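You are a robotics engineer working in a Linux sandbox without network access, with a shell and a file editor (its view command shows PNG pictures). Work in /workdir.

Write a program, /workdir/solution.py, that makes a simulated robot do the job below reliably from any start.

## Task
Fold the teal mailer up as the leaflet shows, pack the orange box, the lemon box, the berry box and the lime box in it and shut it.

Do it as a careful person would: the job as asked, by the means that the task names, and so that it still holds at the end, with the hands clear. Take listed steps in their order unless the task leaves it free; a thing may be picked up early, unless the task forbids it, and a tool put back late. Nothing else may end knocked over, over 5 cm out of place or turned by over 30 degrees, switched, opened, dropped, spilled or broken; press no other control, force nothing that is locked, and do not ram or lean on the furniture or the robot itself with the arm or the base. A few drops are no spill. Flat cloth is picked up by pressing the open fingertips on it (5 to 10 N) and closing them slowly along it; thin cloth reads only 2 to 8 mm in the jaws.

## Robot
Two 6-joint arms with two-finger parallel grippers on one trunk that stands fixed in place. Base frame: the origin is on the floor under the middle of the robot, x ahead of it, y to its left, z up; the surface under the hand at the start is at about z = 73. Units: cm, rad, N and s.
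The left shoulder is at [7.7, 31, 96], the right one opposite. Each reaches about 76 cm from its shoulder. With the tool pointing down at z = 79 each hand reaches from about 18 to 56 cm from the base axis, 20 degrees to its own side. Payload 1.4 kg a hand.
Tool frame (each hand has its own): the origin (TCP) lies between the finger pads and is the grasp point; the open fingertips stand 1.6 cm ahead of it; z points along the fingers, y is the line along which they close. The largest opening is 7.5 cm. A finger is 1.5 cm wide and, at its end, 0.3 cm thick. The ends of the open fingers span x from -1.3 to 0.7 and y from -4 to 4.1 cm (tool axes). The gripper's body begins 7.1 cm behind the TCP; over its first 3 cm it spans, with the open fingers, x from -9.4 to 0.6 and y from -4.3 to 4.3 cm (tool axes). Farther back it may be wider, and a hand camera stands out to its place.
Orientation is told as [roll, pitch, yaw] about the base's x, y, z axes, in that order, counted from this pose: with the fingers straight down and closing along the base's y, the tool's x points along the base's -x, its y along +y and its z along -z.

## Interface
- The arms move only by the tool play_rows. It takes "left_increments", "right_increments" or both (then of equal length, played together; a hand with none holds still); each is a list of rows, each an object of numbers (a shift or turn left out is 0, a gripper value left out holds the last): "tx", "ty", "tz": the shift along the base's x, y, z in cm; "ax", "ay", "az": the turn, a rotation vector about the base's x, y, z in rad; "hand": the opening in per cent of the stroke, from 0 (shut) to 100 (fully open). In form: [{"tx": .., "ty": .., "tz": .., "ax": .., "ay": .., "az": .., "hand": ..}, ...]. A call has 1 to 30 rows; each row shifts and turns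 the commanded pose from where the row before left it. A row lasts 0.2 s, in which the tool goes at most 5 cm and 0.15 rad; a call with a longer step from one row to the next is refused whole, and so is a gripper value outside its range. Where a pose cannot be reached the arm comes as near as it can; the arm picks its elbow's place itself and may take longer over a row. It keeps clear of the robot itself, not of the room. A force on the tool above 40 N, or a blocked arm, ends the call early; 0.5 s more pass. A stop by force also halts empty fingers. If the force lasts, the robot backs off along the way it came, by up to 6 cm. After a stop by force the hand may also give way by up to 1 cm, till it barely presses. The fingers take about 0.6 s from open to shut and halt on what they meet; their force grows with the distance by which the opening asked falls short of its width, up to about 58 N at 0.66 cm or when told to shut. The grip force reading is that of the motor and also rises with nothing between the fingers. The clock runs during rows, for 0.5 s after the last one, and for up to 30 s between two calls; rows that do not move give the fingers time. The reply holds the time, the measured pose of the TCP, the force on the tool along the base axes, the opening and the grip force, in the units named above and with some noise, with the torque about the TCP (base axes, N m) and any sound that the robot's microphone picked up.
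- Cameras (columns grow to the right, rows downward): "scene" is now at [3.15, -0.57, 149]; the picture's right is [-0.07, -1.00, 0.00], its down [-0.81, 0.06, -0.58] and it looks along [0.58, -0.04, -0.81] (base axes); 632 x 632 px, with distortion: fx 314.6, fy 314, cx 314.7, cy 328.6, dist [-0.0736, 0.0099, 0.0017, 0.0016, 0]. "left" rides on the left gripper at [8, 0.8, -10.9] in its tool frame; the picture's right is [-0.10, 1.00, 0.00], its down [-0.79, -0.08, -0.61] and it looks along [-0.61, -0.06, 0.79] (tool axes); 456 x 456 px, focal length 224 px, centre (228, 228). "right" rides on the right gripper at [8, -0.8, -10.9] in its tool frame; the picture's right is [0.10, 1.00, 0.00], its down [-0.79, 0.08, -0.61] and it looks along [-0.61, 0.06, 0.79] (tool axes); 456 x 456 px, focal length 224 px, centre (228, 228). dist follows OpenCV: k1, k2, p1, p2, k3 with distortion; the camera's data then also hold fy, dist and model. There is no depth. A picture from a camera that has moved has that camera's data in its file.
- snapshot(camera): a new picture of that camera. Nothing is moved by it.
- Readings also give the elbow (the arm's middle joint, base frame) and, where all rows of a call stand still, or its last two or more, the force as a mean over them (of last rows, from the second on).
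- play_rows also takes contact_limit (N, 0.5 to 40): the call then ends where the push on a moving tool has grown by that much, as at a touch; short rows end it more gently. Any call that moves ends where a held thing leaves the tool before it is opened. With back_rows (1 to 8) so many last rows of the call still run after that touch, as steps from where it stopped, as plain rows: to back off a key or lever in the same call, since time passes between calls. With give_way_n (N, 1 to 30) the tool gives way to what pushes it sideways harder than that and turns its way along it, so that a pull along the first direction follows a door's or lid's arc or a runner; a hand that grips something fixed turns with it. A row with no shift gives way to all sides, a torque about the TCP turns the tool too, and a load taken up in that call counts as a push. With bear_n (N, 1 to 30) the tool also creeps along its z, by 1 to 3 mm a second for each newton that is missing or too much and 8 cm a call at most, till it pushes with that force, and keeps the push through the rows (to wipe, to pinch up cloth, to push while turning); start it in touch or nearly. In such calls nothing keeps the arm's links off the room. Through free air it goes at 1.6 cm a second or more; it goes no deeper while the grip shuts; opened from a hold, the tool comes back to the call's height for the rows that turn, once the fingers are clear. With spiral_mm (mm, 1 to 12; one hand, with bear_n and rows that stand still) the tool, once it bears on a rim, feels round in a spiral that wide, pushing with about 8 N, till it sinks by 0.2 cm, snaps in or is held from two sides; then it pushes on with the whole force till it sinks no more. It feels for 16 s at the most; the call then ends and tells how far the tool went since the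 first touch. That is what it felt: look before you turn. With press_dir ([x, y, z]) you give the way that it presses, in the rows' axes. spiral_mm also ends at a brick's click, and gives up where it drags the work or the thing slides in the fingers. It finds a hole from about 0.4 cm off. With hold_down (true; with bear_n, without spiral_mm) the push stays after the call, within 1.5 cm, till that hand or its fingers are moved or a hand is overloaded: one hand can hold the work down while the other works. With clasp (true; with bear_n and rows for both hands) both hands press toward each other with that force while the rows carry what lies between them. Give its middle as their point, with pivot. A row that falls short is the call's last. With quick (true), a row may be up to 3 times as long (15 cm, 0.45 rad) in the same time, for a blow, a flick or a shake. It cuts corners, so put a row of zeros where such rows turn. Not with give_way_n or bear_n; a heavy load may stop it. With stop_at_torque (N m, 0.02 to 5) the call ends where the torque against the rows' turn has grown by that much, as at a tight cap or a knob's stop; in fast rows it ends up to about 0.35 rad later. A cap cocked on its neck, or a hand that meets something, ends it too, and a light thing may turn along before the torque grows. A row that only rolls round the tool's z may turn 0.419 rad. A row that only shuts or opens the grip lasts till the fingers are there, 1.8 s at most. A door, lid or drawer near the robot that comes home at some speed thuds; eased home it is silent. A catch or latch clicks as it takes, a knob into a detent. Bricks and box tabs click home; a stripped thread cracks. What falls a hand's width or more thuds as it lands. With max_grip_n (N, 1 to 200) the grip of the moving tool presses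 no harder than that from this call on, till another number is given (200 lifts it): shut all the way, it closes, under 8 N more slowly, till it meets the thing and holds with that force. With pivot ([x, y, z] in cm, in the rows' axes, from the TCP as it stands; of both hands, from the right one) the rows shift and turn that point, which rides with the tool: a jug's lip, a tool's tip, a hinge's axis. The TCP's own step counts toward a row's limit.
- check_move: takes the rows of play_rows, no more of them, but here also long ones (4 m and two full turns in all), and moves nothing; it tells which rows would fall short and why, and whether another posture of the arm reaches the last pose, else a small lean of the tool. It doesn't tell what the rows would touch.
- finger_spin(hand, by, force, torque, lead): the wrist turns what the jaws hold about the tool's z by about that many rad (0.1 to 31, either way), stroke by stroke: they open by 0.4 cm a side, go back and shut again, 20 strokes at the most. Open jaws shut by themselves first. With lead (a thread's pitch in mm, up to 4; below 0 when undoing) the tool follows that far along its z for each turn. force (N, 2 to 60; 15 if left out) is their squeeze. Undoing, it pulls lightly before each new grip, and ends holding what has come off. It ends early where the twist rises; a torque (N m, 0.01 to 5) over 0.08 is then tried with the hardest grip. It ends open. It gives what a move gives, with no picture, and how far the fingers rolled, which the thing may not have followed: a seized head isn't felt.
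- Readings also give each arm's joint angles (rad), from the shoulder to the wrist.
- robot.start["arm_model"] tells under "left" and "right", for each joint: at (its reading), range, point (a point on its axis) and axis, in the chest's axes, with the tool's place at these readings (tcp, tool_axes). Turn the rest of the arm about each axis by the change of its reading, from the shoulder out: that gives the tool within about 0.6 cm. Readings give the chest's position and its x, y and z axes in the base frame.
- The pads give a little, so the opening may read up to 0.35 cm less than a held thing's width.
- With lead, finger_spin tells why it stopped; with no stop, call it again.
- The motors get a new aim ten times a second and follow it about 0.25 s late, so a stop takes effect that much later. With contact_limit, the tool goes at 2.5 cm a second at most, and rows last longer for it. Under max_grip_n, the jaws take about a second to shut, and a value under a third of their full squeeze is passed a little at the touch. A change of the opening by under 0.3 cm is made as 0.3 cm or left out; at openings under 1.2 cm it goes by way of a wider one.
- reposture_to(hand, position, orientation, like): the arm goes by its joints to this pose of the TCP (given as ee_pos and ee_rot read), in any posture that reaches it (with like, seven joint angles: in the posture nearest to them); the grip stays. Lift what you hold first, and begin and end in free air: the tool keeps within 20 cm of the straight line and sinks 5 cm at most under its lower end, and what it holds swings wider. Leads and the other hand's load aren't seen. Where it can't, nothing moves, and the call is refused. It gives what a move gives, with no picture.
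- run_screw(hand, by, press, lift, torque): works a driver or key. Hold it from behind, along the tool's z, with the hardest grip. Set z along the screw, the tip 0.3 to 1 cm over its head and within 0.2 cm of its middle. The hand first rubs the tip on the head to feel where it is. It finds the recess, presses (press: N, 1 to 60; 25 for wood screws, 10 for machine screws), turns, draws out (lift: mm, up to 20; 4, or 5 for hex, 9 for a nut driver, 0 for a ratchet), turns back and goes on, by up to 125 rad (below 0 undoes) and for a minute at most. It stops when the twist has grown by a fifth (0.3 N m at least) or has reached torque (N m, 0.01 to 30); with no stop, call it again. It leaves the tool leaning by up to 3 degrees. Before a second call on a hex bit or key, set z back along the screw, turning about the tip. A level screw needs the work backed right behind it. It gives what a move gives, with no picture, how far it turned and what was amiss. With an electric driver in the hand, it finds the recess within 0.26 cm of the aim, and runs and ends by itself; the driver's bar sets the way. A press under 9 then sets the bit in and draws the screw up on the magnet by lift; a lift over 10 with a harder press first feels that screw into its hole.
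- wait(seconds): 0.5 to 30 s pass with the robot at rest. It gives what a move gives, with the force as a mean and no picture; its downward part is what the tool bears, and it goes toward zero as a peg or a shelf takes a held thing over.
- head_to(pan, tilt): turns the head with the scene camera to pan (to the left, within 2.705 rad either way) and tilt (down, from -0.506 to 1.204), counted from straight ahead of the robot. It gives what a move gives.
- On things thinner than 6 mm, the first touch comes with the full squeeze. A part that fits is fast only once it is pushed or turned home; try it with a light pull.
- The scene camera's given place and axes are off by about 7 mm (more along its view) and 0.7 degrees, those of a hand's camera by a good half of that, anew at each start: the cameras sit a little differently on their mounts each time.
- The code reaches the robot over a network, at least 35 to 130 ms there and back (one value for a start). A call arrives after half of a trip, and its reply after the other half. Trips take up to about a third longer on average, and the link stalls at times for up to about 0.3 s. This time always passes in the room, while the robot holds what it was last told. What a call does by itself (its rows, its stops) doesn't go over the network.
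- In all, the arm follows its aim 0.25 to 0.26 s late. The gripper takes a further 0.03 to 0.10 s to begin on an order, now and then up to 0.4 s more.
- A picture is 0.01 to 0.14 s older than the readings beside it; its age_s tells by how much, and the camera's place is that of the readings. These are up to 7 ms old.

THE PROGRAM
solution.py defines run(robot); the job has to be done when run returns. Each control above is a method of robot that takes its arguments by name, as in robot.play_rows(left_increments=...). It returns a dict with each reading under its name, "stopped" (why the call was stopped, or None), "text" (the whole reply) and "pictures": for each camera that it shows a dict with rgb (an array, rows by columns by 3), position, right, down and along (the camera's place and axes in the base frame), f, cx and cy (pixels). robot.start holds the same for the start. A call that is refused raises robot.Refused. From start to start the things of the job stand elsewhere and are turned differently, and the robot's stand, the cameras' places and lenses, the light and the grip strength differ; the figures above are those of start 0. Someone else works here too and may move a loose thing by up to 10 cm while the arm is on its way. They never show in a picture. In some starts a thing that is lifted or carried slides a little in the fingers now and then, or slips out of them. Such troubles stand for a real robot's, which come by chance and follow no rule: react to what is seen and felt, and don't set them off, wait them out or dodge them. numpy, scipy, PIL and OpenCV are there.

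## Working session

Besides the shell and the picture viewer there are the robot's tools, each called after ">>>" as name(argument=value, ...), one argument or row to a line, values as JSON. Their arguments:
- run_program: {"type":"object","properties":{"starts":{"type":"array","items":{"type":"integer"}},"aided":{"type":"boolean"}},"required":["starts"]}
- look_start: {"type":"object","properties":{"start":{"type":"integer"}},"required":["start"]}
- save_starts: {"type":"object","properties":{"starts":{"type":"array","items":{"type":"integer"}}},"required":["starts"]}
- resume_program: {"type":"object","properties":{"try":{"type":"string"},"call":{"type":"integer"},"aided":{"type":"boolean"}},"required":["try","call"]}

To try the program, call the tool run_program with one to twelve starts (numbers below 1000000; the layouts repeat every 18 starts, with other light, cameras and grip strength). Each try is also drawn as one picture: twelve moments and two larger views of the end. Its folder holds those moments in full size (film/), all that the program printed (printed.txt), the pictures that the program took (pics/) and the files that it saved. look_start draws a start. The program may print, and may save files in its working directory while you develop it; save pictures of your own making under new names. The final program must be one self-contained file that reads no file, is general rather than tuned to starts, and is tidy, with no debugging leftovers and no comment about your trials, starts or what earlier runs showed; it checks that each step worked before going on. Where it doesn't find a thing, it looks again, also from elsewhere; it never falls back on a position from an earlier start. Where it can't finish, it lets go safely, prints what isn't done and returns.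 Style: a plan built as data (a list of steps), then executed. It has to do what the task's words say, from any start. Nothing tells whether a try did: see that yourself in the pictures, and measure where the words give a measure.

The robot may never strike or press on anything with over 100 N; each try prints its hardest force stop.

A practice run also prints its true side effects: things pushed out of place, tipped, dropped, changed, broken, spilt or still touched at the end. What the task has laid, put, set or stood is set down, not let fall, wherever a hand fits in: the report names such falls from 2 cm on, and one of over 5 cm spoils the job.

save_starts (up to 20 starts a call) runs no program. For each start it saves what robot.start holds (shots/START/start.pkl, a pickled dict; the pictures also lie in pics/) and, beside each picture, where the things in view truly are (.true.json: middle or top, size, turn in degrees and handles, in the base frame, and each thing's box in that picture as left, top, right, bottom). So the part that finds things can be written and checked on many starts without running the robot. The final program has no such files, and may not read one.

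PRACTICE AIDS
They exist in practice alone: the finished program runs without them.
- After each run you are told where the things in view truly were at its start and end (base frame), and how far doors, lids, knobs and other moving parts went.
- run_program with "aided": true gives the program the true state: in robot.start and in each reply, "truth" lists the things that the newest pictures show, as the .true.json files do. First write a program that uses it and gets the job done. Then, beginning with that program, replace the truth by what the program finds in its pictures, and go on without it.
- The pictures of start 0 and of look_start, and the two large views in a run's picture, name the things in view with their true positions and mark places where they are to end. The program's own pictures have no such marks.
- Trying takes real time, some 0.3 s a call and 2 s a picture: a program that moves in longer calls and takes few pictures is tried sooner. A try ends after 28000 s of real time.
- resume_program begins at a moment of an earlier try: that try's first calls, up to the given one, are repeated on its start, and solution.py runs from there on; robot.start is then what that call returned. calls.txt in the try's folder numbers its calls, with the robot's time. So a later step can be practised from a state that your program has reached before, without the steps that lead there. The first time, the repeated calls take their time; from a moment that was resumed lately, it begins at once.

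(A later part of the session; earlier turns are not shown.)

```bash
cd /workdir; for r in runs/170_*; do echo == $r; sed -n '/== 4/,$p' $r/log.txt | cut -c1-200; done
```

```text
== runs/170_start57
== 4 c100
[c100 t192] lift_edge right wing
  o7.49 z-0.47 a0  o6.76 z-0.40 a1  o6.73 z-0.61 a14  o6.08 z-0.55 a28  o4.86 z-0.79 a37  o7.49 z0.09 a11     -> lbe=0 rw=12 x=34.1 y=3.1 ERR 
[c117 t233] lift_edge right wing
  o7.49 z-0.44 a11  o6.76 z-0.35 a11  o6.23 z-0.59 a23  o5.81 z-0.59 a35  o4.83 z-0.64 a44  o7.49 z0.19 a14     -> rfe=2 rw=16 ERR 
== 5 c135
[c135 t266] raise_back
     -> front=2 back=85 lid=0 lbe=-5 rw=23 x=34.4 yaw=-86 ERR 
== 6 c167
[c167 t341] slide upright
     -> front=0 back=78 lbe=2 rbe=3 x=41.5 y=2.1 yaw=-89 ERR rbe+4
== 7 c178
== 8 c178
[c178 t360] lift_edge right front ear
  o7.49 z-0.32 a0  o6.76 z-0.32 a1  o6.27 z-0.37 a16  o4.37 z-0.70 a5  o7.49 z0.16 a5     -> rfe=8 ERR 
[c194 t386] lift_edge right front ear
  o7.49 z-0.34 a5  o6.57 z-0.34 a7  o6.50 z-0.39 a19  o5.74 z-0.34 a32  o4.98 z-0.49 a39  o7.49 z-0.10 a11     -> tuck=-3 rfe=13 y=2.9 ERR 
[c212 t418] lift_edge right front ear
  o7.45 z-0.31 a11  o6.54 z-0.29 a13  o6.04 z-0.37 a24  o5.70 z-0.41 a33  o4.52 z-0.49 a39  o7.49 z0.03 a13     -> tuck=-1 lbe=-2 lr=-3 lw=-4 rfe=15 y=4.0 ERR lw-4
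[c228 t449] raise_front
     STOP 240 stopped in row 9 (right hand): the force on the tool passed  ([33.49, -9.69, 74.77], [-0.5, 1.4, -0.5], 0.0)
     !! c241 a move was cut short: stopped in row 9 (right hand): the for 
     -> front=0 lid=-2 tuck=4 lw=-2 rfe=20 ERR 
[c249 t482] slide upright
     -> tuck=2 lfe=1 lbe=2 lw=0 x=41.5 y=2.2 yaw=-90 ERR 
[c260 t497] raise_front
     STOP 270 stopped in row 8 (right hand): the force on the tool passed  ([33.68, -11.68, 75.03], [-0.3, -0.2, 0.1], 0.0)
     !! c271 a move was cut short: stopped in row 8 (right hand): the for 
     -> front=-0 tuck=4 rfe=20 ERR rbe+4
[c279 t528] raise_front
     STOP 292 stopped in row 9 (right hand): the force on the tool passed  ([33.51, -11.24, 74.74], [0.9, 0.5, 0.6], 0.0)
     !! c293 a move was cut short: stopped in row 9 (right hand): the for 
     -> front=0 rfe=20 ERR rbe+4
[c301 t562] raise_front
     STOP 312 stopped in row 8 (right hand): the force on the tool passed  ([33.42, -11.66, 74.74], [0.8, 0.8, 1.0], 0.0)
     !! c313 a move was cut short: stopped in row 8 (right hand): the for 
     -> front=3 rfe=20 ERR rbe+4
FAILED 8 could not raise the front wall
== runs/170_start63
== 4 c122
[c122 t228] lift_edge right wing
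  o7.45 z-0.46 a0  o6.60 z-0.42 a0  o6.31 z-0.64 a13  o5.95 z-0.73 a27  o3.91 z-1.13 a11  o7.48 z-0.22 a11     -> rbe=3 rw=13 ERR 
[c138 t254] lift_edge right wing
  o7.46 z-0.45 a11  o6.53 z-0.47 a11  o6.24 z-0.53 a23  o5.68 z-0.60 a31  o5.29 z-0.67 a41  o7.50 z0.24 a20     -> tuck=3 lfe=-0 lr=1 li=1 rfe=5 rw=26 ERR rw+6
== 5 c156
[c156 t285] raise_back
     -> back=87 lid=-1 tuck=1 lfe=4 lr=-1 li=-1 rfe=3 rw=23 x=33.7 yaw=-84 ERR 
== 6 c188
[c188 t359] slide upright
     -> back=80 tuck=3 lfe=2 lbe=2 x=41.8 y=-0.5 yaw=-88 ERR 
== 7 c198
== 8 c198
[c198 t377] lift_edge right front ear
  o7.44 z-0.39 a0  o6.44 z-0.42 a0  o6.16 z-0.46 a14  o4.94 z-0.65 a6  o3.94 z-0.97 a6  o7.46 z-0.15 a6     -> rfe=9 ERR 
[c212 t402] lift_edge right front ear
  o7.46 z-0.41 a6  o6.38 z-0.35 a8  o6.10 z-0.50 a18  o5.72 z-0.52 a30  o4.90 z-0.64 a37  o7.46 z0.48 a9     -> rfe=12 y=0.5 ERR 
[c230 t433] lift_edge right front ear
  o7.46 z-0.38 a9  o6.70 z-0.37 a9  o6.40 z-0.47 a21  o6.06 z-0.40 a30  o5.26 z-0.46 a39  o7.49 z0.16 a19     -> lid=-4 rfe=23 ERR 
[c247 t463] raise_front
     -> front=0 tuck=0 lr=2 li=2 rfe=63 ro=1 rw=24 ERR 
[c267 t498] raise_front
     -> front=2 tuck=5 lw=2 rfe=64 ERR y+0.3
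[c285 t533] raise_front
     -> front=0 lfe=1 lr=-0 li=-0 lw=-0 rfe=74 ERR 
[c303 t568] raise_front
     -> front=0 tuck=3 lbe=-0 rfe=68 rr=-1 ri=-1 ERR 
FAILED 8 could not raise the front wall
== runs/170_start65
== 4 c96
[c96 t172] lift_edge right wing
  o7.45 z-0.32 a0  o6.56 z-0.31 a0  o6.49 z-0.46 a13  o5.88 z-0.48 a27  o3.60 z-1.00 a8  o7.45 z0.19 a8     -> lw=1 rw=10 ERR 
[c112 t207] lift_edge right wing
  o7.45 z-0.31 a8  o6.56 z-0.32 a9  o6.26 z-0.42 a20  o5.71 z-0.42 a32  o4.93 z-0.48 a44  o7.51 z0.24 a14     -> rfe=3 rw=16 yaw=-85 ERR 
== 5 c130
[c130 t239] raise_back
     -> back=93 lid=8 lfe=4 lbe=5 lw=-4 rfe=2 rbe=-11 rw=19 x=31.4 yaw=-82 ERR lbe+14 lw-4
== 6 c160
[c160 t311] slide upright
     -> back=88 tuck=-3 lfe=1 lbe=-11 lo=2 x=41.4 y=-5.5 yaw=-90 ERR lw-4
== 7 c170
== 8 c170
[c170 t328] lift_edge right front ear
  o7.48 z-0.30 a0  o6.53 z-0.27 a1  o6.05 z-0.31 a15  o5.27 z-0.44 a23  o3.71 z-0.79 a7  o7.51 z0.27 a7     -> back=82 lid=10 lr=-2 li=-2 rfe=9 y=-5.0 ERR 
[c187 t356] lift_edge right front ear
  o7.48 z-0.32 a7  o6.49 z-0.33 a7  o6.15 z-0.37 a19  o5.58 z-0.43 a30  o5.00 z-0.46 a38  o7.51 z0.33 a8     -> rfe=12 rr=-0 ri=-0 y=-4.0 ERR 
[c205 t388] lift_edge right front ear
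  o7.51 z-0.37 a8  o6.49 z-0.36 a9  o6.22 z-0.33 a21  o5.88 z-0.37 a30  o5.13 z-0.45 a38  o7.51 z0.22 a14     -> tuck=-0 lw=-2 rfe=18 rw=25 y=-3.5 ERR 
[c223 t419] raise_front
     -> front=2 lo=0 lw=0 rfe=67 ERR 
[c241 t454] slide upright
     -> lo=2 rw=20 x=41.5 y=-5.0 yaw=-90 ERR 
[c251 t468] raise_front
     -> front=0 rfe=63 ERR 
[c271 t504] raise_front
     -> front=-0 lr=-3 li=-1 rfe=68 rr=0 ri=0 ERR 
[c290 t541] raise_front
     -> front=1 lfe=3 lbe=-13 lr=-1 li=1 rfe=71 ro=2 ERR 
FAILED 8 could not raise the front wall
```

```bash
cd /workdir; ls; wc -l src/*.py; ls bak dev; cat src/g_plan.py
```

```text
__pycache__
bak
dev
old
pics
runs
shots
solution.py
src
start0
   195 src/a_geom.py
   162 src/b_vision.py
   149 src/b_wstate.py
   143 src/b_xboxes.py
   350 src/c_robot.py
    53 src/d_cal.py
    88 src/d_watch.py
   512 src/e_job.py
   228 src/f_pack.py
   137 src/g_plan.py
  2017 total
bak:
src_127
src_146
src_161
src_163

dev:
an2.py
base.py
boxes.py
cal0.py
ck.py
crop.py
dbg.py
dims.py
dry.py
e1.py
e2.py
e3.py
e4.py
e5.py
e6.py
e7.py
ed.py
film.py
fit0.py
geo.py
harness.py
job.py
k.py
lab.py
layouts.py
lib0.py
mk.sh
off.py
park.py
peek.py
peek2.py
peek3.py
peekroll.py
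rec.py
show.py
sum.py
t_find.py
tab.py
tab2.py
util.py
x1.py
x10.py
x2.py
x3.py
x4.py
x5.py
x6.py
x7.py
x8.py
x9.py
xlift.py


# ---------------------------------------------------------------- the plan

class Job(Packer):
    def let_go(self):
        """Set down what is carried, open the jaws and take the hands away."""
        rig = self.rig
        if self.carrying and rig.arms[self.carrying].opening > 1:
            rig.lower(self.carrying)
        for side in sorted(SIDES, key=lambda side: side == self.holder):
            if side in self.touching or rig.arms[side].pose.tip[2] < TABLE_Z + 12:
                rig.free(side)
        for side in SIDES:
            rig.aim_anew(side)
        self.touching.clear()
        self.carrying = self.holder = None


# action: a method of Job and its arguments; done: a test of the job and the number of tries made;
# expected: the crease angles that the action should leave, None if it leaves the mailer alone;
# needs: steps that must be done before each try; then: what to look at after each try, besides the mailer.
Step = namedtuple("Step", "title action done expected needs tries then", defaults=(None, (), 4, ()))


def at_least(limits, ease):
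    """A test that creases stand at these angles or beyond; it asks a little less after each further try."""
    return lambda job, tried: all(job.mailer[name] >= low - ease * max(tried - 1, 0) for name, low in limits.items())


def survey(count):
    return Step("survey the table", (Job.survey,), lambda job, _: len(job.sightings) >= count)


def slide(place, slack=1.3):
    def done(job, tried):
        return offset(job.mailer, job.table.places[place]) < slack + tried / 10 or job.packed and job.mailer["lid"] > 20

    return Step("slide the mailer to its place", (Job.slide, place), done, {}, (CLEAR,), 14)


def fold(title, action, limits, expected, needs=(), tries=4, ease=2):
    return Step(title, action, at_least(limits, ease), expected, needs, tries)


CLEAR = Step("move the boxes aside", (Job.park,), lambda job, _: not job.in_the_way(), {}, (), 12, (Job.find_boxes,))
ROW = Step("close up the packed boxes", (Job.close_row,), lambda job, tried: tried > 2 or not job.stray(), {}, (), 4, (Job.look_inside,))
WALLS = Step("set the walls upright", (Job.right_walls,),
             lambda job, tried: job.latched or tried and at_least({"front": 80, "back": 79}, 2)(job, tried), {"front": 86, "back": 84})
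EAR = Step("lift the right front ear's edge", (Job.lift_edge, ["right"], "right front ear", (EAR_U, -6.75), 0, 4.45, 8, 42),
           lambda job, _: "right front ear" in job.lifted or job.mailer["right front ear"] > 13, {"right front ear": 15},
           (slide("upright", 2),), 12)
LOWER = fold("lower the lid", (Job.lower_lid,), {"lid": 33}, {"lid": 38, "left wing": 88, "right wing": 88}, (slide("upright"),))


def ears(side, slack=0):
    names = [f"{side} {wall} ear" for wall in ("front", "back")]
    stand = at_least(dict.fromkeys(names, EAR_STANDS - slack), 2)
    return Step(f"fold the {side} ears in", (Job.crease_ears, side),
                lambda job, tried: job.mailer[f"{side} outer"] > 20 or stand(job, tried),
                dict.fromkeys(names, 88) | {"front": 85, "back": 85}, (slide("upright"),))


def side_wall(side):
    inner, rim, outer = (f"{side} {part}" for part in ("inner", "rim", "outer"))
    lift = Step(f"lift the {side} side's edge", (Job.lift_edge, [side], inner, (13.5 * SIDES[side], -0.3), 90 - 90 * SIDES[side], 5.08, 32, 39),
                lambda job, _: inner in job.lifted or job.mailer[inner] + job.mailer[rim] + 2 * job.mailer[outer] > 11,
                {inner: 8, rim: 8}, (), 8)
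    return Step(f"roll the {side} side over and latch it", (Job.latch_side, side),
                lambda job, _: side in job.latched,
                {outer: 90, rim: 90, inner: 90}, (slide("upright"), ears(side, 8), lift, WALLS), 5)


PLAN = [
    survey(1),
    slide("flat"),
    survey(2),
    CLEAR,
    fold("lift the right wing's edge", (Job.lift_edge, ["right", "left"], "right wing", (LID_U, 15.8), 0, 4.12),
         {"right wing": 15}, {"right wing": 18}, (slide("flat", 2),), 14, 0.4),
    fold("raise the back wall", (Job.raise_back,), {"back": 52}, {"back": 85, "lid": 0, "right wing": 18}, (slide("flat", 2),)),
    slide("upright"),
    fold("crease the back wall", (Job.crease_back,), {"back": 76}, {"back": 85, "lid": 0}, (slide("upright"),)),
    fold("raise the front wall", (Job.raise_front,), {"front": 16}, {"front": 28, "right front ear": 18}, (slide("upright"), EAR)),
    fold("crease the front wall", (Job.crease_front,), {"front": 82}, {"front": 85}, (slide("upright"),)),
    ears("right"),
    ears("left"),
    Step("flatten the right wing", (Job.flatten_wing,), lambda job, _: job.mailer["right wing"] < 11, {"right wing": 3, "back": 84},
         (slide("upright"),)),
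    side_wall("right"),
    side_wall("left"),
    *(Step(f"pack the {name} box", (Job.pack, name), lambda job, _, name=name: name in job.packed, {},
           (slide("upright"), ROW, CLEAR), 6, (Job.look_inside, Job.find_boxes)) for name in BOXES),
    ROW,
    *(fold(f"fold the {side} wing in", (Job.crease_wing, side), {f"{side} wing": 78}, {f"{side} wing": 88, "lid": 0},
           (slide("upright"),)) for side in SIDES),
    fold("crease the tuck flap", (Job.crease_tuck,), {"tuck": 60}, {"tuck": 72, "lid": -10}, (slide("upright"),)),
    LOWER,
    fold("lead the tuck flap in", (Job.tuck_in,), {"lid": 70, "tuck": 75}, {"lid": 91, "tuck": 88}, (LOWER,)),
    fold("press the lid shut", (Job.press_lid,), {"lid": 87}, {"lid": 91, "tuck": 88}, ease=1),
]


def carry_out(job, step):
    """Do a step, and what it needs, until it is seen to be done."""
    for attempt in itertools.count():
        if step.done(job, attempt):
            return
        if attempt == step.tries:
            raise Trouble(f"could not {step.title}")
        for need in step.needs:
            carry_out(job, need)
        action, *arguments = step.action
        more = {}
        try:
            more = action(job, *arguments) or {}
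        except (Trouble, job.rig.robot.Refused) as trouble:
            print(f"{step.title}: {trouble}")
            job.let_go()
        if step.expected is not None:
            job.see(step.expected | more)
        for look in step.then:
            look(job)


def run(robot):
    job = Job(robot)
    for number, step in enumerate(PLAN):
        try:
            carry_out(job, step)
        except Exception as trouble:
            print(f"Stopped: {trouble}. Not done: {'; '.join(step.title for step in PLAN[number:])}.")
            with suppress(Trouble, robot.Refused):
                job.let_go()
            break
    with suppress(Trouble, robot.Refused):
        job.rest(*SIDES)
```

```bash
cd /workdir; cat src/e_job.py
```

```text
# ---------------------------------------------------------------- poses at the mailer

OTHER = {"left": "right", "right": "left"}
EAR_STANDS = 74                         # least angle of an ear that a side can be rolled over
FOLLOW = 0.8                            # share of the fingers' way that a blank dragged by them goes
GAP = 7.8                               # between the open fingertips

# Where a hand holds the card down: spot (u, v), stance, opening, force.
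ON_FLOOR_FRONT = ((6, -2), (0, 38, 5, 90), 0, 15)
ON_FLOOR_BACK = ((6, 1.5), (0, 35, 12, 90), 0, 15)
ON_FLOOR_INSIDE = ((3.3, 0), (-90, 34, 16, 180), 0, 14)
ON_SIDE_FLAP = ((17.3, 0), (0, 38, 0, 90), STROKE, 22)

# Ways of a fingertip along a panel's outer face: crease angle, u, v, clearance, stance.
UNDER_LID = [(0, 8.6, 14.5, 0, -90, 0, 55, 180), (8, 7.8, 14.5, 0.3, -90, 0, 57, 180), (20, 6.5, 14.5, 0.9, -90, 0, 60, 180),
             (50, 5.5, 14, 1.0, -90, -5, 60, 180), (78, 5.3, 13.5, 0.4, -90, -8, 57, 180), (95, 5.3, 13, 0.3, -90, -5, 53, 180)]
UNDER_FRONT = [(0, 9.2, -7.8, 0, -90, 0, 56, 180), (10, 8.4, -8.2, 0.3, -90, 0, 57, 180), (25, 7.3, -8.5, 0.8, -90, 0, 58, 180),
               (55, 6.6, -8.6, 0.8, -90, 5, 58, 180)]
BEHIND_BACK = [(62, 5, 11, 1.2, -90, -14, 60, 180), (90, 5, 11, 0.4, -90, -5, 55, 180),
               (105, 5, 11, 0.3, -90, -3, 51, 180), (125, 5, 11, 0.2, -90, 0, 45, 180), (151, 5, 11, 0.1, -90, 10, 35, 180)]
BEHIND_FRONT = [(15, 5, -8.8, 1.05, 0, 40, 31, 90), (35, 5, -8.9, 0.65, 0, 40, 35, 90), (55, 5, -8.9, 0.15, 0, 38, 36, 90),
                (95, 5, -8.9, 0.1, 0, 35, 25, 90), (130, 5, -8.6, 0.1, 0, 35, 18, 90), (159, 5, -8.6, 0.1, 0, 35, 15, 90)]
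BEHIND_EAR = {
    "back": [(-22, 11.6, 5.8, 0.5, 187, -31, 8, -90), (0, 11.6, 5.8, 0.4, 187, -31, 8, -90),
             (25, 11.6, 6.15, 0.4, 187, -31, -8, -90), (60, 11.4, 6.4, 0.3, 187, -29, -27, -90),
             (90, 11.3, 6.35, 0.3, 187, -27, -31, -90), (138, 11.3, 6.3, 0.4, 187, -24, -31, -90)],
    "front": [(-22, 11.6, -5.8, 0.5, 187, -24, 22, 90), (0, 11.6, -5.8, 0.4, 187, -24, 22, 90),
              (25, 11.5, -6.15, 0.4, 187, -24, 18, 90), (60, 11.2, -6.3, 0.3, 187, -24, 10, 90),
              (90, 10.9, -6.1, 0.3, 187, -24, 5, 90), (143, 10.9, -6.0, 0.4, 187, -24, 0, 90)]}
BEHIND_WALL = {"front": [(angle, 6, -8.6, 0.3, 0, 35, 25, 90) for angle in (40, 94)],
               "back": [(angle, 5.5, 8.9, 0.3, -90, -5, 55, 180) for angle in (55, 94)]}

# Rolling a side over: outer wall's angle, inner wall's angle to it, way along the inner wall, clearance,
# pitch, lean, and room between the second finger and the outer wall (jaws shut where it is below 0).
# The finger bears close to the rim at first; farther out, only the inner wall's crease would give.
ROLL = [(3, 22, 1.9, 0.5, 0, 50, -9), (20, 30, 1.7, 0.35, 0, 50, -9), (50, 32, 1.4, 0.3, 8, 54, -9),
        (86, 32, 1.2, 0.2, 22, 48, -9), (87, 33, 1.2, 0.2, 24, 46, 1.3), (91, 65, 1.3, 0.1, 32, 38, 0.9),
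        (91, 105, 1.7, 0.1, 38, 18, 0.3), (90, 125, 3.0, 0.1, 38, 3, 0), (90, 150, 3.9, 0.05, 38, 0, 0)]
ROUND_OUTER = [(0, 12, -1, 0.6, -90, 10, 55, 180), (45, 12, -1, 0.2, -90, 22, 50, 180), (70, 12.2, -1, 0.1, -90, 30, 40, 180),
               (90, 12.3, -1, 0.1, -90, 36, 28, 180)]

# Leading the tuck flap in: lid's angle, flap's angle, way along the flap, lean, force.
TUCK_IN = [(53, 72, 3, 5, 0.8), (53, 83, 3, 10, 1.3), (53, 95, 3.1, 17, 1.6), (53, 110, 3.2, 25, 1.7), (53, 126, 3.3, 32, 1.7),
           (58, 126, 3.3, 32, 1.7), (63, 124, 3.2, 32, 1.6), (68, 120, 2.9, 32, 1.5), (73, 114, 2.5, 32, 1.3)]


def stays(angle):
    """The angle that a crease springs back to from this one."""
    return 0.6 * (angle - 15)


def outside(mailer, side, panel, u, v, clear):
    """A point off a panel's outer face and the direction into that face, as the hand on that side sees them."""
    rot, shift = mailer.frames()[panel]
    mirror = np.array([SIDES[side], 1, 1])
    point = mailer.local(rot @ (np.array([u, v, -clear]) * mirror) + shift)
    return point * mirror, rot[:, 2] @ mailer.axes * mirror


def arc(mailer, side, panel, keys, first, last, stiffness=0.0, gap=0):
    """Poses of a fingertip that follows a panel from one crease angle to another.

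    It leans on the panel as hard as a crease of that stiffness (N cm per degree) pushes back.
    """
    keys, poses, (_, crease, axis, _) = np.array(keys, float), [], PANELS[panel]
    for angle in np.linspace(first, last, 2 + int(abs(last - first) / 5)):
        u, v, clear, *stance = (np.interp(angle, keys[:, 0], column) for column in keys.T[1:])
        point, inward = outside(mailer.but({panel: angle}), side, panel, u, v, clear)
        point[2] = max(point[2], 0.3)
        lever = np.linalg.norm(np.cross([SIDES[side] * u, v, 0] - crease, axis))
        push = stiffness * max(angle - max(mailer[panel], stays(angle)), 0) / lever
        poses.append(Stance(mailer, side, *stance).at(point, push * inward, abs(gap), 0.8, -gap / 2))
    return poses


def roll_pose(mailer, side, outer, fold, along, clear, pitch, lean, room):
    """One finger on the inner side wall; the other one, once the jaws are open, outside the outer wall."""
    rim = np.clip(fold - 30, 3, 98)
    folded = mailer.but({f"{side} outer": outer, f"{side} rim": rim, f"{side} inner": fold - rim})
    point, inward = outside(folded, side, f"{side} inner", 13.76 + along, -1.0, clear)
    point[2] = max(point[2], 0.3)
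    gap = 0 if room < 0 else (SIDE_U + 0.1 + room - point[0]) / np.cos(np.radians(lean))
    push = inward * min(3 / along, 0.3 + outer / 120 + rim / 20)
    return Stance(mailer, side, -90, pitch, lean, 180).at(point, push, gap, 0.7, -gap / 2)


def half_rolled(mailer, side):
    return mailer[f"{side} rim"] + mailer[f"{side} inner"] > 65 and not stands(mailer, side)


def flap_grip(mailer, side, panel, opening=0, pitch=45):
    """The jaws on both faces of a wing, or of the tuck flap."""
    upright = mailer.but({"back": 90, "lid": 0, panel: 0})
    u, height, pitch = (4.8, 16.66, 41) if panel == "tuck" else (LID_U + 2.1, 10.6, pitch)
    pose = Stance(upright, side, 0, pitch).at([u, HALF_V, height])
    (rot0, shift0), (rot, shift) = upright.frames()[panel], mailer.frames()[panel]
    return Pose(rot @ rot0.T @ (pose.tip - shift0) + shift, rot @ rot0.T @ pose.axes, opening=opening)


def straddle(mailer, side, panel, spot, stance, clear=0.1, least=0.0, force=0.0):
    """One finger at a spot on the outer face of a wing or the tuck flap, the other one on the lid."""
    stance = Stance(mailer, side, *stance)
    if panel != "tuck":
        stance.corner = -stance.corner
    point, inward = outside(mailer, side, panel, *spot, clear)
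    rot, shift = mailer.frames()["lid"]
    gap = ((shift - stance.origin - stance.frame @ point) @ rot[:, 2] - 0.1) / (stance.across @ rot[:, 2])
    gap = max(gap, least)
    return stance.at(point, force * inward, gap, 0.7, -gap / 2)


def over_wing(mailer, side, wing, lid, clear=0.15, least=0.0, force=0.0):
    folded, stance = mailer.but({f"{side} wing": wing, "lid": lid}), (20, 42, np.clip(1.25 * lid, 10, 52), 90)
    return straddle(folded, side, f"{side} wing", (LID_U + 2.7, 17.2), stance, clear, least, force)


def over_tuck(mailer, lid, tuck, along, lean, force, clear=0.1):
    folded = mailer.but({"lid": lid, "tuck": tuck})
    return straddle(folded, "right", "tuck", (1.5, 19.47 + along), (0, 45, lean, 90), clear, 4.3 * (lid < 53), force)


def on_lid(mailer, lid, u, force=0.0):
    point, inward = outside(mailer.but({"lid": lid}), "left", "lid", u, 17.4, 0.15)
    return Stance(mailer, "left", 0, 51).at(point, force * inward, 0, 0.6)


def on_side_wall(mailer, side, opening=0):
    return Stance(mailer, side, -90, 43).at([EAR_U, -1.8, 3.4], opening=opening)


def on_front_wall(mailer, side, opening=0):
    point, _ = outside(mailer, side, "front", 5, -8.4, 0)
    return Stance(mailer, side, 0, 45, 90 - mailer["front"], 90).at(point, opening=opening)


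def box_grip(box, pitch):
    """The jaws across a box, the camera toward its x."""
    hand = box.axes @ tool_axes(0, pitch)
    return Pose(box.bottom + box.axes @ [0.4, 0, 0.8] - 0.55 * np.clip(pitch / 10, -1, 1) * hand[:, 0], hand)


# ---------------------------------------------------------------- folding

class Folder(Watcher):
    """Slides the mailer about and folds its creases."""

    def approach(self, paths, **options):
        """Swing hands to the first poses of their paths, go on to the last, and see that the mailer is still there."""
        held = bool(self.touching)
        self.rig.move_both({side: [path[0].swung()] for side, path in paths.items()}, **options)
        self.touching |= set(paths)
        self.rig.move_both({side: path[1:] for side, path in paths.items()})
        self.rig.settle(*paths)
        if not held:
            self.confirm()

    def withdraw(self, *sides, opening=None):
        """Ease off, back the hands out along their fingers and take them to their lookouts."""
        goals = {side: self.rig.arms[side].goal for side in sides}
        self.rig.move_both({side: [goal.shifted(0, opening=opening)] * (3 if opening else 1)
                            + [goal.shifted(0.4 * UP), goal.shifted(0.4 * UP).backed(3), goal.shifted(2.5 * UP).backed(8)]
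                            for side, goal in goals.items()})
        self.touching -= set(sides)
        self.look_out(*sides)

    @contextmanager
    def holding(self, side, spot, stance, opening, force):
        """Keep the card down with one hand."""
        stance, spot = Stance(self.mailer, side, *stance), np.r_[spot, 0.15]
        self.approach({side: [stance.at(spot + 3 * UP, opening=opening).backed(8), stance.at(spot + UP)]})
        self.rig.move(side, stance.at(spot, -2 * UP, pace=0.4), stance.at(spot, -force * UP))
        self.holder = side
        yield
        self.withdraw(side)

    def pinch(self, side, grip, force):
        """Shut the jaws on both faces of a wall or a flap."""
        self.approach({side: [grip.backed(6), grip]})
        self.rig.move(side, *[grip.shifted(0, opening=0)] * 6, max_grip_n=force)

    @contextmanager
    def gripping(self, side):
        """Hold the mailer by a latched side wall."""
        self.pinch(side, on_side_wall(self.mailer, side, 3.2), 15)
        self.holder = side
        yield
        self.withdraw(side, opening=3)

    def stroke(self, ways, force=8):
        """Press shut fingertips on something flat and draw it along; ways holds points and axes for each hand."""
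        ways = {side: [Pose(point - (0.55 * axes[:, 0] if axes[2, 0] < -0.1 else 0), axes, opening=0) for point in points]
                for side, (points, axes) in ways.items()}
        self.approach({side: [way[0].shifted(7 * UP, opening=0), way[0].shifted(UP)] for side, way in ways.items()})
        self.rig.move_together({side: (
            [way[0].shifted(0, -2 * UP, pace=0.4), way[0].shifted(0, -force * UP)],
            [b.shifted(0, force * (0.44 * unit(b.tip - a.tip) - UP), pace=1.0) for a, b in zip(way, way[1:])],
            [way[-1].shifted(0, -force * UP), way[-1], way[-1].shifted(7 * UP)]) for side, way in ways.items()})
        self.touching.clear()

    def tow(self, place):
        """Take the mailer by its front wall and draw it to a place."""
        mailer, arms = self.mailer, self.rig.arms
        goal = mailer.but({key: place[key] for key in PLACE})
        side = max(SIDES, key=lambda side: (arms[side].reaches([on_front_wall(mailer, side)]), not half_rolled(mailer, side),
                                            SIDES[side] * wrap(mailer["yaw"] - goal["yaw"])))
        self.pinch(side, on_front_wall(mailer, side, 3.2), 20)
        self.rig.move(side, on_front_wall(goal, side).shifted(0, pace=0.7))
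        self.rig.settle(side)
        self.withdraw(side, opening=3)
        return goal

    def nudge(self, place):
        """Slide the blank one stroke toward a place; it follows the fingers only in part."""
        mailer, goal, ways = self.mailer, next_stop(self.mailer, place), {}
        centre = mailer.place(CENTRE)
        swing, shift = wrap(goal["yaw"] - mailer["yaw"]), goal.place(CENTRE) - centre
        if mailer["back"] > 10:
            spots = {side: np.array([16.8 * sign, 0, 0.15]) for side, sign in SIDES.items()}
        elif np.linalg.norm(shift) > 4:
            side = "left" if (centre + shift / 2)[1] > 0 else "right"
            near = mailer.local([34, -6 * SIDES[side], TABLE_Z] - shift) - CENTRE
            spots = {side: CENTRE + near * [1, 1, 0] * min(1, 5 / np.linalg.norm(near))}
        else:
            across = about(UP, -90 - mailer["yaw"] - swing / FOLLOW / 2)[:, 0]
            spots = {side: CENTRE + min(11, on_card(sign * across) - 1.5) * sign * across for side, sign in SIDES.items()}
        for side, spot in spots.items():
            way = [centre + t * shift + about(UP, t * swing) @ (mailer.place(spot) - centre) for t in np.linspace(0, 1 / FOLLOW, 7)]
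            ways[side] = way, self.rig.arms[side].easy_axes(way) if mailer["back"] < 10 else Stance(mailer, side, 0, 38).axes
        self.stroke(ways)
        return goal

    def slide(self, name):
        """Take the mailer nearer to one of its working places; gives where it should have come to."""
        goal = (self.tow if self.mailer["front"] > 65 else self.nudge)(self.table.places[name])
        return {key: goal[key] for key in PLACE}

    def lift_edge(self, sides, panel, crease, way, length, least=8, target=45):
        """Raise a flat panel's edge: one finger stands on the card, the other one carries the edge round it.

        crease is the point (u, v) of the crease to work at, way the direction (degrees) from there to the edge.
        """
        rig, first = self.rig, np.clip(self.mailer[panel], 0, 15)
        out, gap, press = about(UP, way)[:, 0], GAP - 0.8, 14
        behind = gap - length * np.cos(np.radians(first))
        anchor, rate = np.r_[crease, 0.1] - behind * out, length / (length + behind)

        def pose(roll, gap, force, share=0.0, opening=None, lift=0.0, pace=2.0):
            """The hand rolled about the standing finger; the other one takes a share of the force."""
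            along = np.cos(np.radians(roll - 1.2)) * out + np.sin(np.radians(roll - 1.2)) * UP
            dip = max(pitch, np.interp(roll, (5, 25), (0, 28)))
            stance = Stance(self.mailer, "right", 0 if way % 180 else -90, dip, roll - 1.2, way)
            return stance.at(anchor + lift * UP + share * gap * along, -force * UP, opening, pace, out.sum() * gap * (share - 0.5))

        for room, pitch, side in itertools.product((1.2, 0.6, 0), range(least, 40, 4), sides):
            arm, poses = rig.arms[side], [pose(roll, GAP, 0, lift=lift) for roll, lift in ((0, 0), (0, 6), (15, 4), (30, 0))]
            if poses[0].room > room and arm.reaches(poses, 0.2):
                break
        else:
            raise Trouble("no hand reaches the edge")
        self.rest(OTHER[side])
        self.approach({side: [pose(0, GAP, 0, opening=STROKE, lift=6), pose(0, GAP, 0, lift=0.7)]}, max_grip_n=9)
        rig.move(side, pose(0, GAP, 2, 0.5, pace=0.3), pose(0, GAP, press / 2, 0.3), pose(0, GAP, press, 0.3))
        rig.move(side, *[pose(0, gap, press, 0.3, gap - 2.8)] * 7)
        for angles in np.array_split(np.arange(first + 3, target + 1, 3.0), 3):
            path = []
            for angle in angles:
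                roll = rate * (angle - first)
                gap = behind * np.cos(np.radians(roll)) + length * np.cos(np.radians(angle - roll))
                path.append(pose(roll, gap, min(press + roll, 21), 0, gap - 2.8))
            rig.move(side, *path, holding=True)
            if arm.opening < gap - 2.2:
                break
        else:
            rig.wait(4)
            if arm.opening > gap - 2.2:
                self.lifted.add(panel)
        roll = min(roll, rate * max(stays(target) - first, 0))
        rig.move(side, pose(roll, gap, press), pose(roll, GAP, 6, 0, STROKE), pose(roll, GAP, 3), pose(roll, GAP, 0, lift=0.5),
                 pose(roll, GAP, 0, lift=4), pose(0, GAP, 0, lift=6))
        self.touching.clear()

    def sweep(self, side, panel, keys, stiffness, dwell, entry, mailer=None, gap=0):
        """Push a panel past its place, let the crease set, and ease it back; entry lists offsets to come in by."""
        mailer, frame = mailer or self.mailer, Stance(self.mailer, side).frame
        top = keys[-1][0]
        way = arc(mailer, side, panel, keys, max(keys[0][0], mailer[panel] - 20), top, stiffness, gap)
        self.approach({side: [way[0].shifted(frame @ offset, opening=gap) for offset in entry]})
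        self.rig.move(side, *way)
        self.rig.wait(dwell)
        same_spot = [(key[0], *keys[-1][1:3], *key[3:]) for key in keys]
        way = arc(mailer, side, panel, same_spot, top, max(keys[0][0], stays(top) - 8), 0, gap)
        self.rig.move(side, *way, *(way[-1].shifted(frame @ offset) for offset in entry[::-1]))

    def slip_under(self, panel, keys):
        """Slip a finger in under a raised flap, and on under the wall that it hangs from, and bring that wall up."""
        stance, (_, u, v, *_) = Stance(self.mailer, "right", *keys[0][4:]), keys[0]
        self.approach({"right": [stance.at([u + 6, v, 6], opening=0), stance.at([u + 5, v, 1])]})
        self.rig.move("right", stance.at([u + 5, v, 0.25], -UP, pace=0.4), stance.at([u + 2.4, v, 0.25], -UP, pace=0.6),
                      *arc(self.mailer, "right", panel, keys, 0, keys[-1][0], 0.15))

    def raise_front(self):
        self.lifted.discard("right front ear")
        with self.holding("left", *ON_FLOOR_BACK):
            self.slip_under("front", UNDER_FRONT)
            self.rig.wait(3)
            way = arc(self.mailer, "right", "front", UNDER_FRONT, 55, 20)
            self.rig.move("right", *way, way[-1].shifted(self.mailer.axes @ [7, -1, 1]))
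            self.look_out("right")

    def raise_back(self):
        rig, mailer = self.rig, self.mailer
        with self.holding("left", *ON_FLOOR_FRONT):
            self.slip_under("back", UNDER_LID)
            rig.wait(2)
            rig.move("right", *arc(mailer, "right", "back", UNDER_LID, 95, 40))
        with self.holding("left", *ON_SIDE_FLAP):
            rig.move("right", *arc(mailer, "right", "back", UNDER_LID[:-1] + BEHIND_BACK[2:], 40, 151, 0.15))
            rig.wait(10)
            way = arc(mailer, "right", "back", BEHIND_BACK, 151, 73)
            rig.move("right", *way, way[-1].shifted(mailer.axes @ [9, 0, 2]))
            self.look_out("right")

    def crease_back(self):
        with self.holding("left", *ON_SIDE_FLAP):
            self.sweep("right", "back", BEHIND_BACK, 0.15, 10, [(8.8, -0.3, 0.3), (4, 0.2, 0.2)])
            self.look_out("right")

    def crease_front(self):
        with self.holding("left", *ON_FLOOR_BACK):
            self.sweep("right", "front", BEHIND_FRONT, 0.15, 10, [(0, -1.4, 6), (0, -1.7, 0.1)], gap=4)
            self.look_out("right")

    def crease_ears(self, side):
        with self.holding(OTHER[side], *ON_FLOOR_INSIDE):
            for wall, out in (("back", 0.6), ("front", -1.0)):
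                ear, entry = f"{side} {wall} ear", [(5.5, out, 6.5), (2.5, out, 1.5), (0, 0.7 * out, 0.2)]
                if self.mailer[ear] < EAR_STANDS:
                    self.sweep(side, ear, BEHIND_EAR[wall], 0.045, 7, entry, self.mailer.but({wall: 84}))
            self.look_out(side)

    def right_walls(self):
        """Push the front and back wall upright again where they lean outward."""
        with self.holding("left", *ON_SIDE_FLAP):
            for wall, entry in (("back", [(9.5, 0, 3), (4, 0, 1)]), ("front", [(2, -3, 6), (0, -1.5, 0.5)])):
                self.sweep("right", wall, BEHIND_WALL[wall], 0.15, 3, entry)
                self.look_out("right")

    def take_flap(self, side, panel, **options):
        self.pinch(side, flap_grip(self.mailer, side, panel, 4, **options), 8)

    def flatten_wing(self):
        """Bend the raised wing back level with the lid, out of the side wall's way."""
        grips = [flap_grip(self.mailer.but({"right wing": angle, "back": back}), "right", "right wing", pitch=40)
                 for angle, back in ((0, 85), (-20, 88), (0, 86))]
        with self.holding("left", *ON_SIDE_FLAP):
            self.take_flap("right", "right wing", pitch=40)
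            self.rig.move("right", *grips[:2])
            self.rig.wait(4)
            self.rig.move("right", grips[2])
            self.withdraw("right", opening=3)

    def roll_side(self, side):
        """Roll a side wall up and over the ears, till the jaws stand astride it."""
        rig, mailer = self.rig, self.mailer
        low, keys = Stance(mailer, side, -90, 0, 50, 180), ROLL
        self.lifted.discard(f"{side} inner")
        if half_rolled(mailer, side):
            way, keys = arc(mailer, side, f"{side} outer", ROUND_OUTER, mailer[f"{side} outer"] - 15, 90, 0.1, -7), ROLL[6:]
            self.approach({side: [way[0].shifted(6 * UP + 2 * low.frame[:, 0], opening=7), way[0]]}, max_grip_n=10)
            rig.move(side, *way, roll_pose(mailer, side, *keys[0]))
        else:
            self.approach({side: [low.at([21.5, -1, 6], opening=0), low.at([20.5, -1, 1])]}, max_grip_n=10)
            rig.move(side, low.at([20, -1, 0.3], -0.5 * UP, pace=0.4), low.at([17, -1, 0.3], -0.5 * UP, pace=0.6))
        for first, last in zip(keys, keys[1:]):
            between = [last] if first[-1] < 0 <= last[-1] else np.linspace(first, last, 6)[1:]
            rig.move(side, *(roll_pose(mailer, side, *key) for key in between))

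    def latch_side(self, side):
        """Roll a side over, squeeze it flat at its foot and rub it down till its tabs click into the floor."""
        rig, mailer, clicks = self.rig, self.mailer, self.rig.clicks
        stance, rubbed = Stance(mailer, side, -90, 38), side in self.rubbed

        def astride(height, down=0, opening=None, pace=0.3, inward=0.0):
            return stance.at([EAR_U - inward, 0.3, height], -down * UP, opening, pace)

        with self.holding(OTHER[side], *ON_FLOOR_INSIDE):
            if stands(mailer, side):
                self.rubbed.add(side)
                self.approach({side: [astride(5, opening=3.5).backed(6), astride(3, pace=2, inward=0.3)]})
            else:
                self.roll_side(side)
            rig.move(side, astride(0.2, 0, 2.6, 0.4, 0.75), astride(0.2, 3, None, 0.4, 0.75))
            height = np.clip(mailer.local(rig.arms[side].pose.tip)[2], -0.3, 0.6) + 0.65
            for grip in (7, 5.5, 8.5, 4.5):
                rig.move(side, astride(height, inward=0.75))
                rig.settle(side)
                rig.move(side, *[astride(height, -1, 0)] * 8, max_grip_n=26)
                rig.move(side, *[astride(height, 0, 0)] * 6, max_grip_n=grip)
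                with suppress(Trouble):
                    rig.move(side, *[astride(height, 21)] * 5)
                rig.move(side, astride(height - 0.5), *[astride(height - 0.5, opening=2.4, inward=0.6)] * 2)
                if rig.clicks > clicks:
                    break
            if rig.clicks > clicks or rubbed:
                self.clicked.add(side)
            rig.move(side, astride(3, pace=1), astride(3).backed(7))
        self.touching.clear()

    def crease_wing(self, side):
        """Fold a wing in, first by its faces, then squeezed toward the lid."""
        rig, mailer, wing = self.rig, self.mailer, f"{side} wing"
        angle, lid, aside = mailer[wing], mailer["lid"], mailer.axes[:, 0] * 5 * SIDES[side] + UP
        with self.gripping(OTHER[side]):
            if angle < 45:
                self.take_flap(side, wing)
                rig.move(side, *(flap_grip(mailer.but({wing: angle}), side, wing) for angle in np.linspace(angle, 100, 8)[1:]))
                rig.wait(3)
                rig.move(side, *(flap_grip(mailer.but({wing: angle}), side, wing) for angle in (80, 60)))
                self.withdraw(side, opening=3)
                angle = 55
            first, last = (over_wing(mailer, side, angle, lid, 0.9, 4.6) for angle in (angle - 5, 80))
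            self.approach({side: [first.shifted(aside, opening=first.opening), first]}, max_grip_n=6)
            rig.move(side, *(over_wing(mailer, side, angle, lid, 0.1, 4.6 * (angle < 108), 1.6) for angle in np.linspace(angle, 150, 14)))
            rig.wait(7)
            rig.move(side, *(over_wing(mailer, side, angle, lid, 0.1, 4.6 * (angle < 108)) for angle in (130, 110, 95)), last, last.shifted(aside))
            self.look_out(side)

    def crease_tuck(self):
        rig, mailer = self.rig, self.mailer

        def grips(first, last):
            return [flap_grip(mailer.but({"lid": lid, "tuck": tuck}), "right", "tuck") for lid, tuck in np.linspace(first, last, 10)]

        with self.gripping("left"):
            self.take_flap("right", "tuck")
            rig.move("right", *grips((mailer["lid"], mailer["tuck"]), (-58, 130)))
            rig.wait(8)
            rig.move("right", *grips((-58, 130), (2, 70)))
            self.withdraw("right", opening=3)

    def lower_lid(self):
        """Keep both wings in and bring the lid down till they are between the side walls; then one hand presses it on."""
        rig, mailer, lid = self.rig, self.mailer, self.mailer["lid"]
        aside = {side: mailer.axes[:, 0] * 5 * sign + UP for side, sign in SIDES.items()}
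        first = {side: over_wing(mailer, side, 76, lid, 0.6, 4.4) for side in SIDES}
        self.approach({side: [pose.shifted(aside[side], opening=pose.opening), pose] for side, pose in first.items()})
        rig.move_both({side: [over_wing(mailer, side, 94, lid, 0.1, 4.4, 0.5),
                              *(over_wing(mailer, side, 94, angle, 0.1, 0, 0.5) for angle in np.linspace(lid, 58, 10)[1:])]
                       for side in SIDES})
        off = {side: over_wing(mailer, side, 84, 52, 0.6, 4) for side in SIDES}
        taking = on_lid(mailer, 44, 3.5)
        rig.move("left", off["left"], off["left"].shifted(aside["left"] + 2 * UP), taking.shifted(3 * UP, opening=0), taking,
                 on_lid(mailer, 57, 3.5, 0.7))
        rig.move("right", off["right"], off["right"].shifted(aside["right"]))
        rig.move("left", on_lid(mailer, 68, 3.5, 1))
        rig.wait(4)
        rig.move("left", on_lid(mailer, 48, 3.5), on_lid(mailer, 30, 3.5), on_lid(mailer, 30, 3.5).backed(6))
        self.touching.clear()

    def tuck_in(self):
        """With one hand behind the mailer, bend the tuck flap back and lead it down behind the front wall."""
        rig, mailer = self.rig, self.mailer
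        lid, stop = mailer["lid"], Stance(mailer, "left", -90, 0, 60, 180)
        behind = [stop.at([10, 7.5, 7], opening=0), stop.at([4, 7, 2.4]), stop.at([-2, 6.8, 2])]
        self.approach({"left": behind})
        rig.move("left", stop.at([-2, 5.7, 2], pace=0.5))
        first = over_tuck(mailer, lid, 68, 3, 5, 0, 0.6)
        self.approach({"right": [first.shifted(mailer.axes @ [5, 0, 6], opening=first.opening), first.shifted(3 * UP), first]})
        rig.move("right", *(over_tuck(mailer, angle, 70, 3, 5, 0.5) for angle in np.linspace(lid, 52, 5)))
        rig.follow("right", [over_tuck(mailer, *key) for key in TUCK_IN])
        taking = on_lid(mailer, 66, 4.5)
        rig.move("left", behind[-1], stop.at([0, 7.2, 6]), taking.shifted(4 * UP), taking, on_lid(mailer, 74, 4.5, 1.5))
        pose = over_tuck(mailer, 72, 103, 2.2, 32, 0)
        rig.move("right", pose.shifted(0, opening=pose.opening + 0.5))
        self.withdraw("right")
        self.press_on(74, 4.5)

    def press_on(self, lid, u):
        """Go on pressing the lid till it is shut."""
        mailer = self.mailer
        self.rig.move("left", *(on_lid(mailer, max(angle, lid), u, force) for angle, force in ((76, 1.5), (83, 2), (90, 4), (90, 6))))
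        self.rig.wait(5)
        self.rig.move("left", on_lid(mailer, 90, u), on_lid(mailer, 90, u).shifted(7 * UP))
        self.touching.clear()

    def press_lid(self):
        mailer = self.mailer
        first = on_lid(mailer, mailer["lid"] - 8, 0)
        self.approach({"left": [first.shifted(6 * UP, opening=0), first]})
        self.press_on(mailer["lid"], 0)


def on_card(direction):
    """How far the flat blank reaches from its middle in a direction."""
    outlines = [outline[:, :2].astype(np.float32) for *_, outline in PANELS.values()]
    for reach in np.arange(5, 14, 0.5):
        point = tuple((CENTRE + reach * direction)[:2])
        if max(cv2.pointPolygonTest(outline, point, True) for outline in outlines) < -0.4:
            break
    return reach


def next_stop(mailer, final):
    """Where one stroke is to take the blank: toward its place first, then round."""
    swing, shift = np.clip(wrap(final["yaw"] - mailer["yaw"]), -35, 35), final.place(CENTRE) - mailer.place(CENTRE)
    if np.linalg.norm(shift) > 4 and mailer["back"] < 10:
        swing, shift = 0, shift * min(1, 10 / np.linalg.norm(shift))
    turned = mailer.but({"yaw": mailer["yaw"] + swing})
    x, y, _ = turned.origin + mailer.place(CENTRE) + shift - turned.place(CENTRE)
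    return turned.but({"x": x, "y": y})
```

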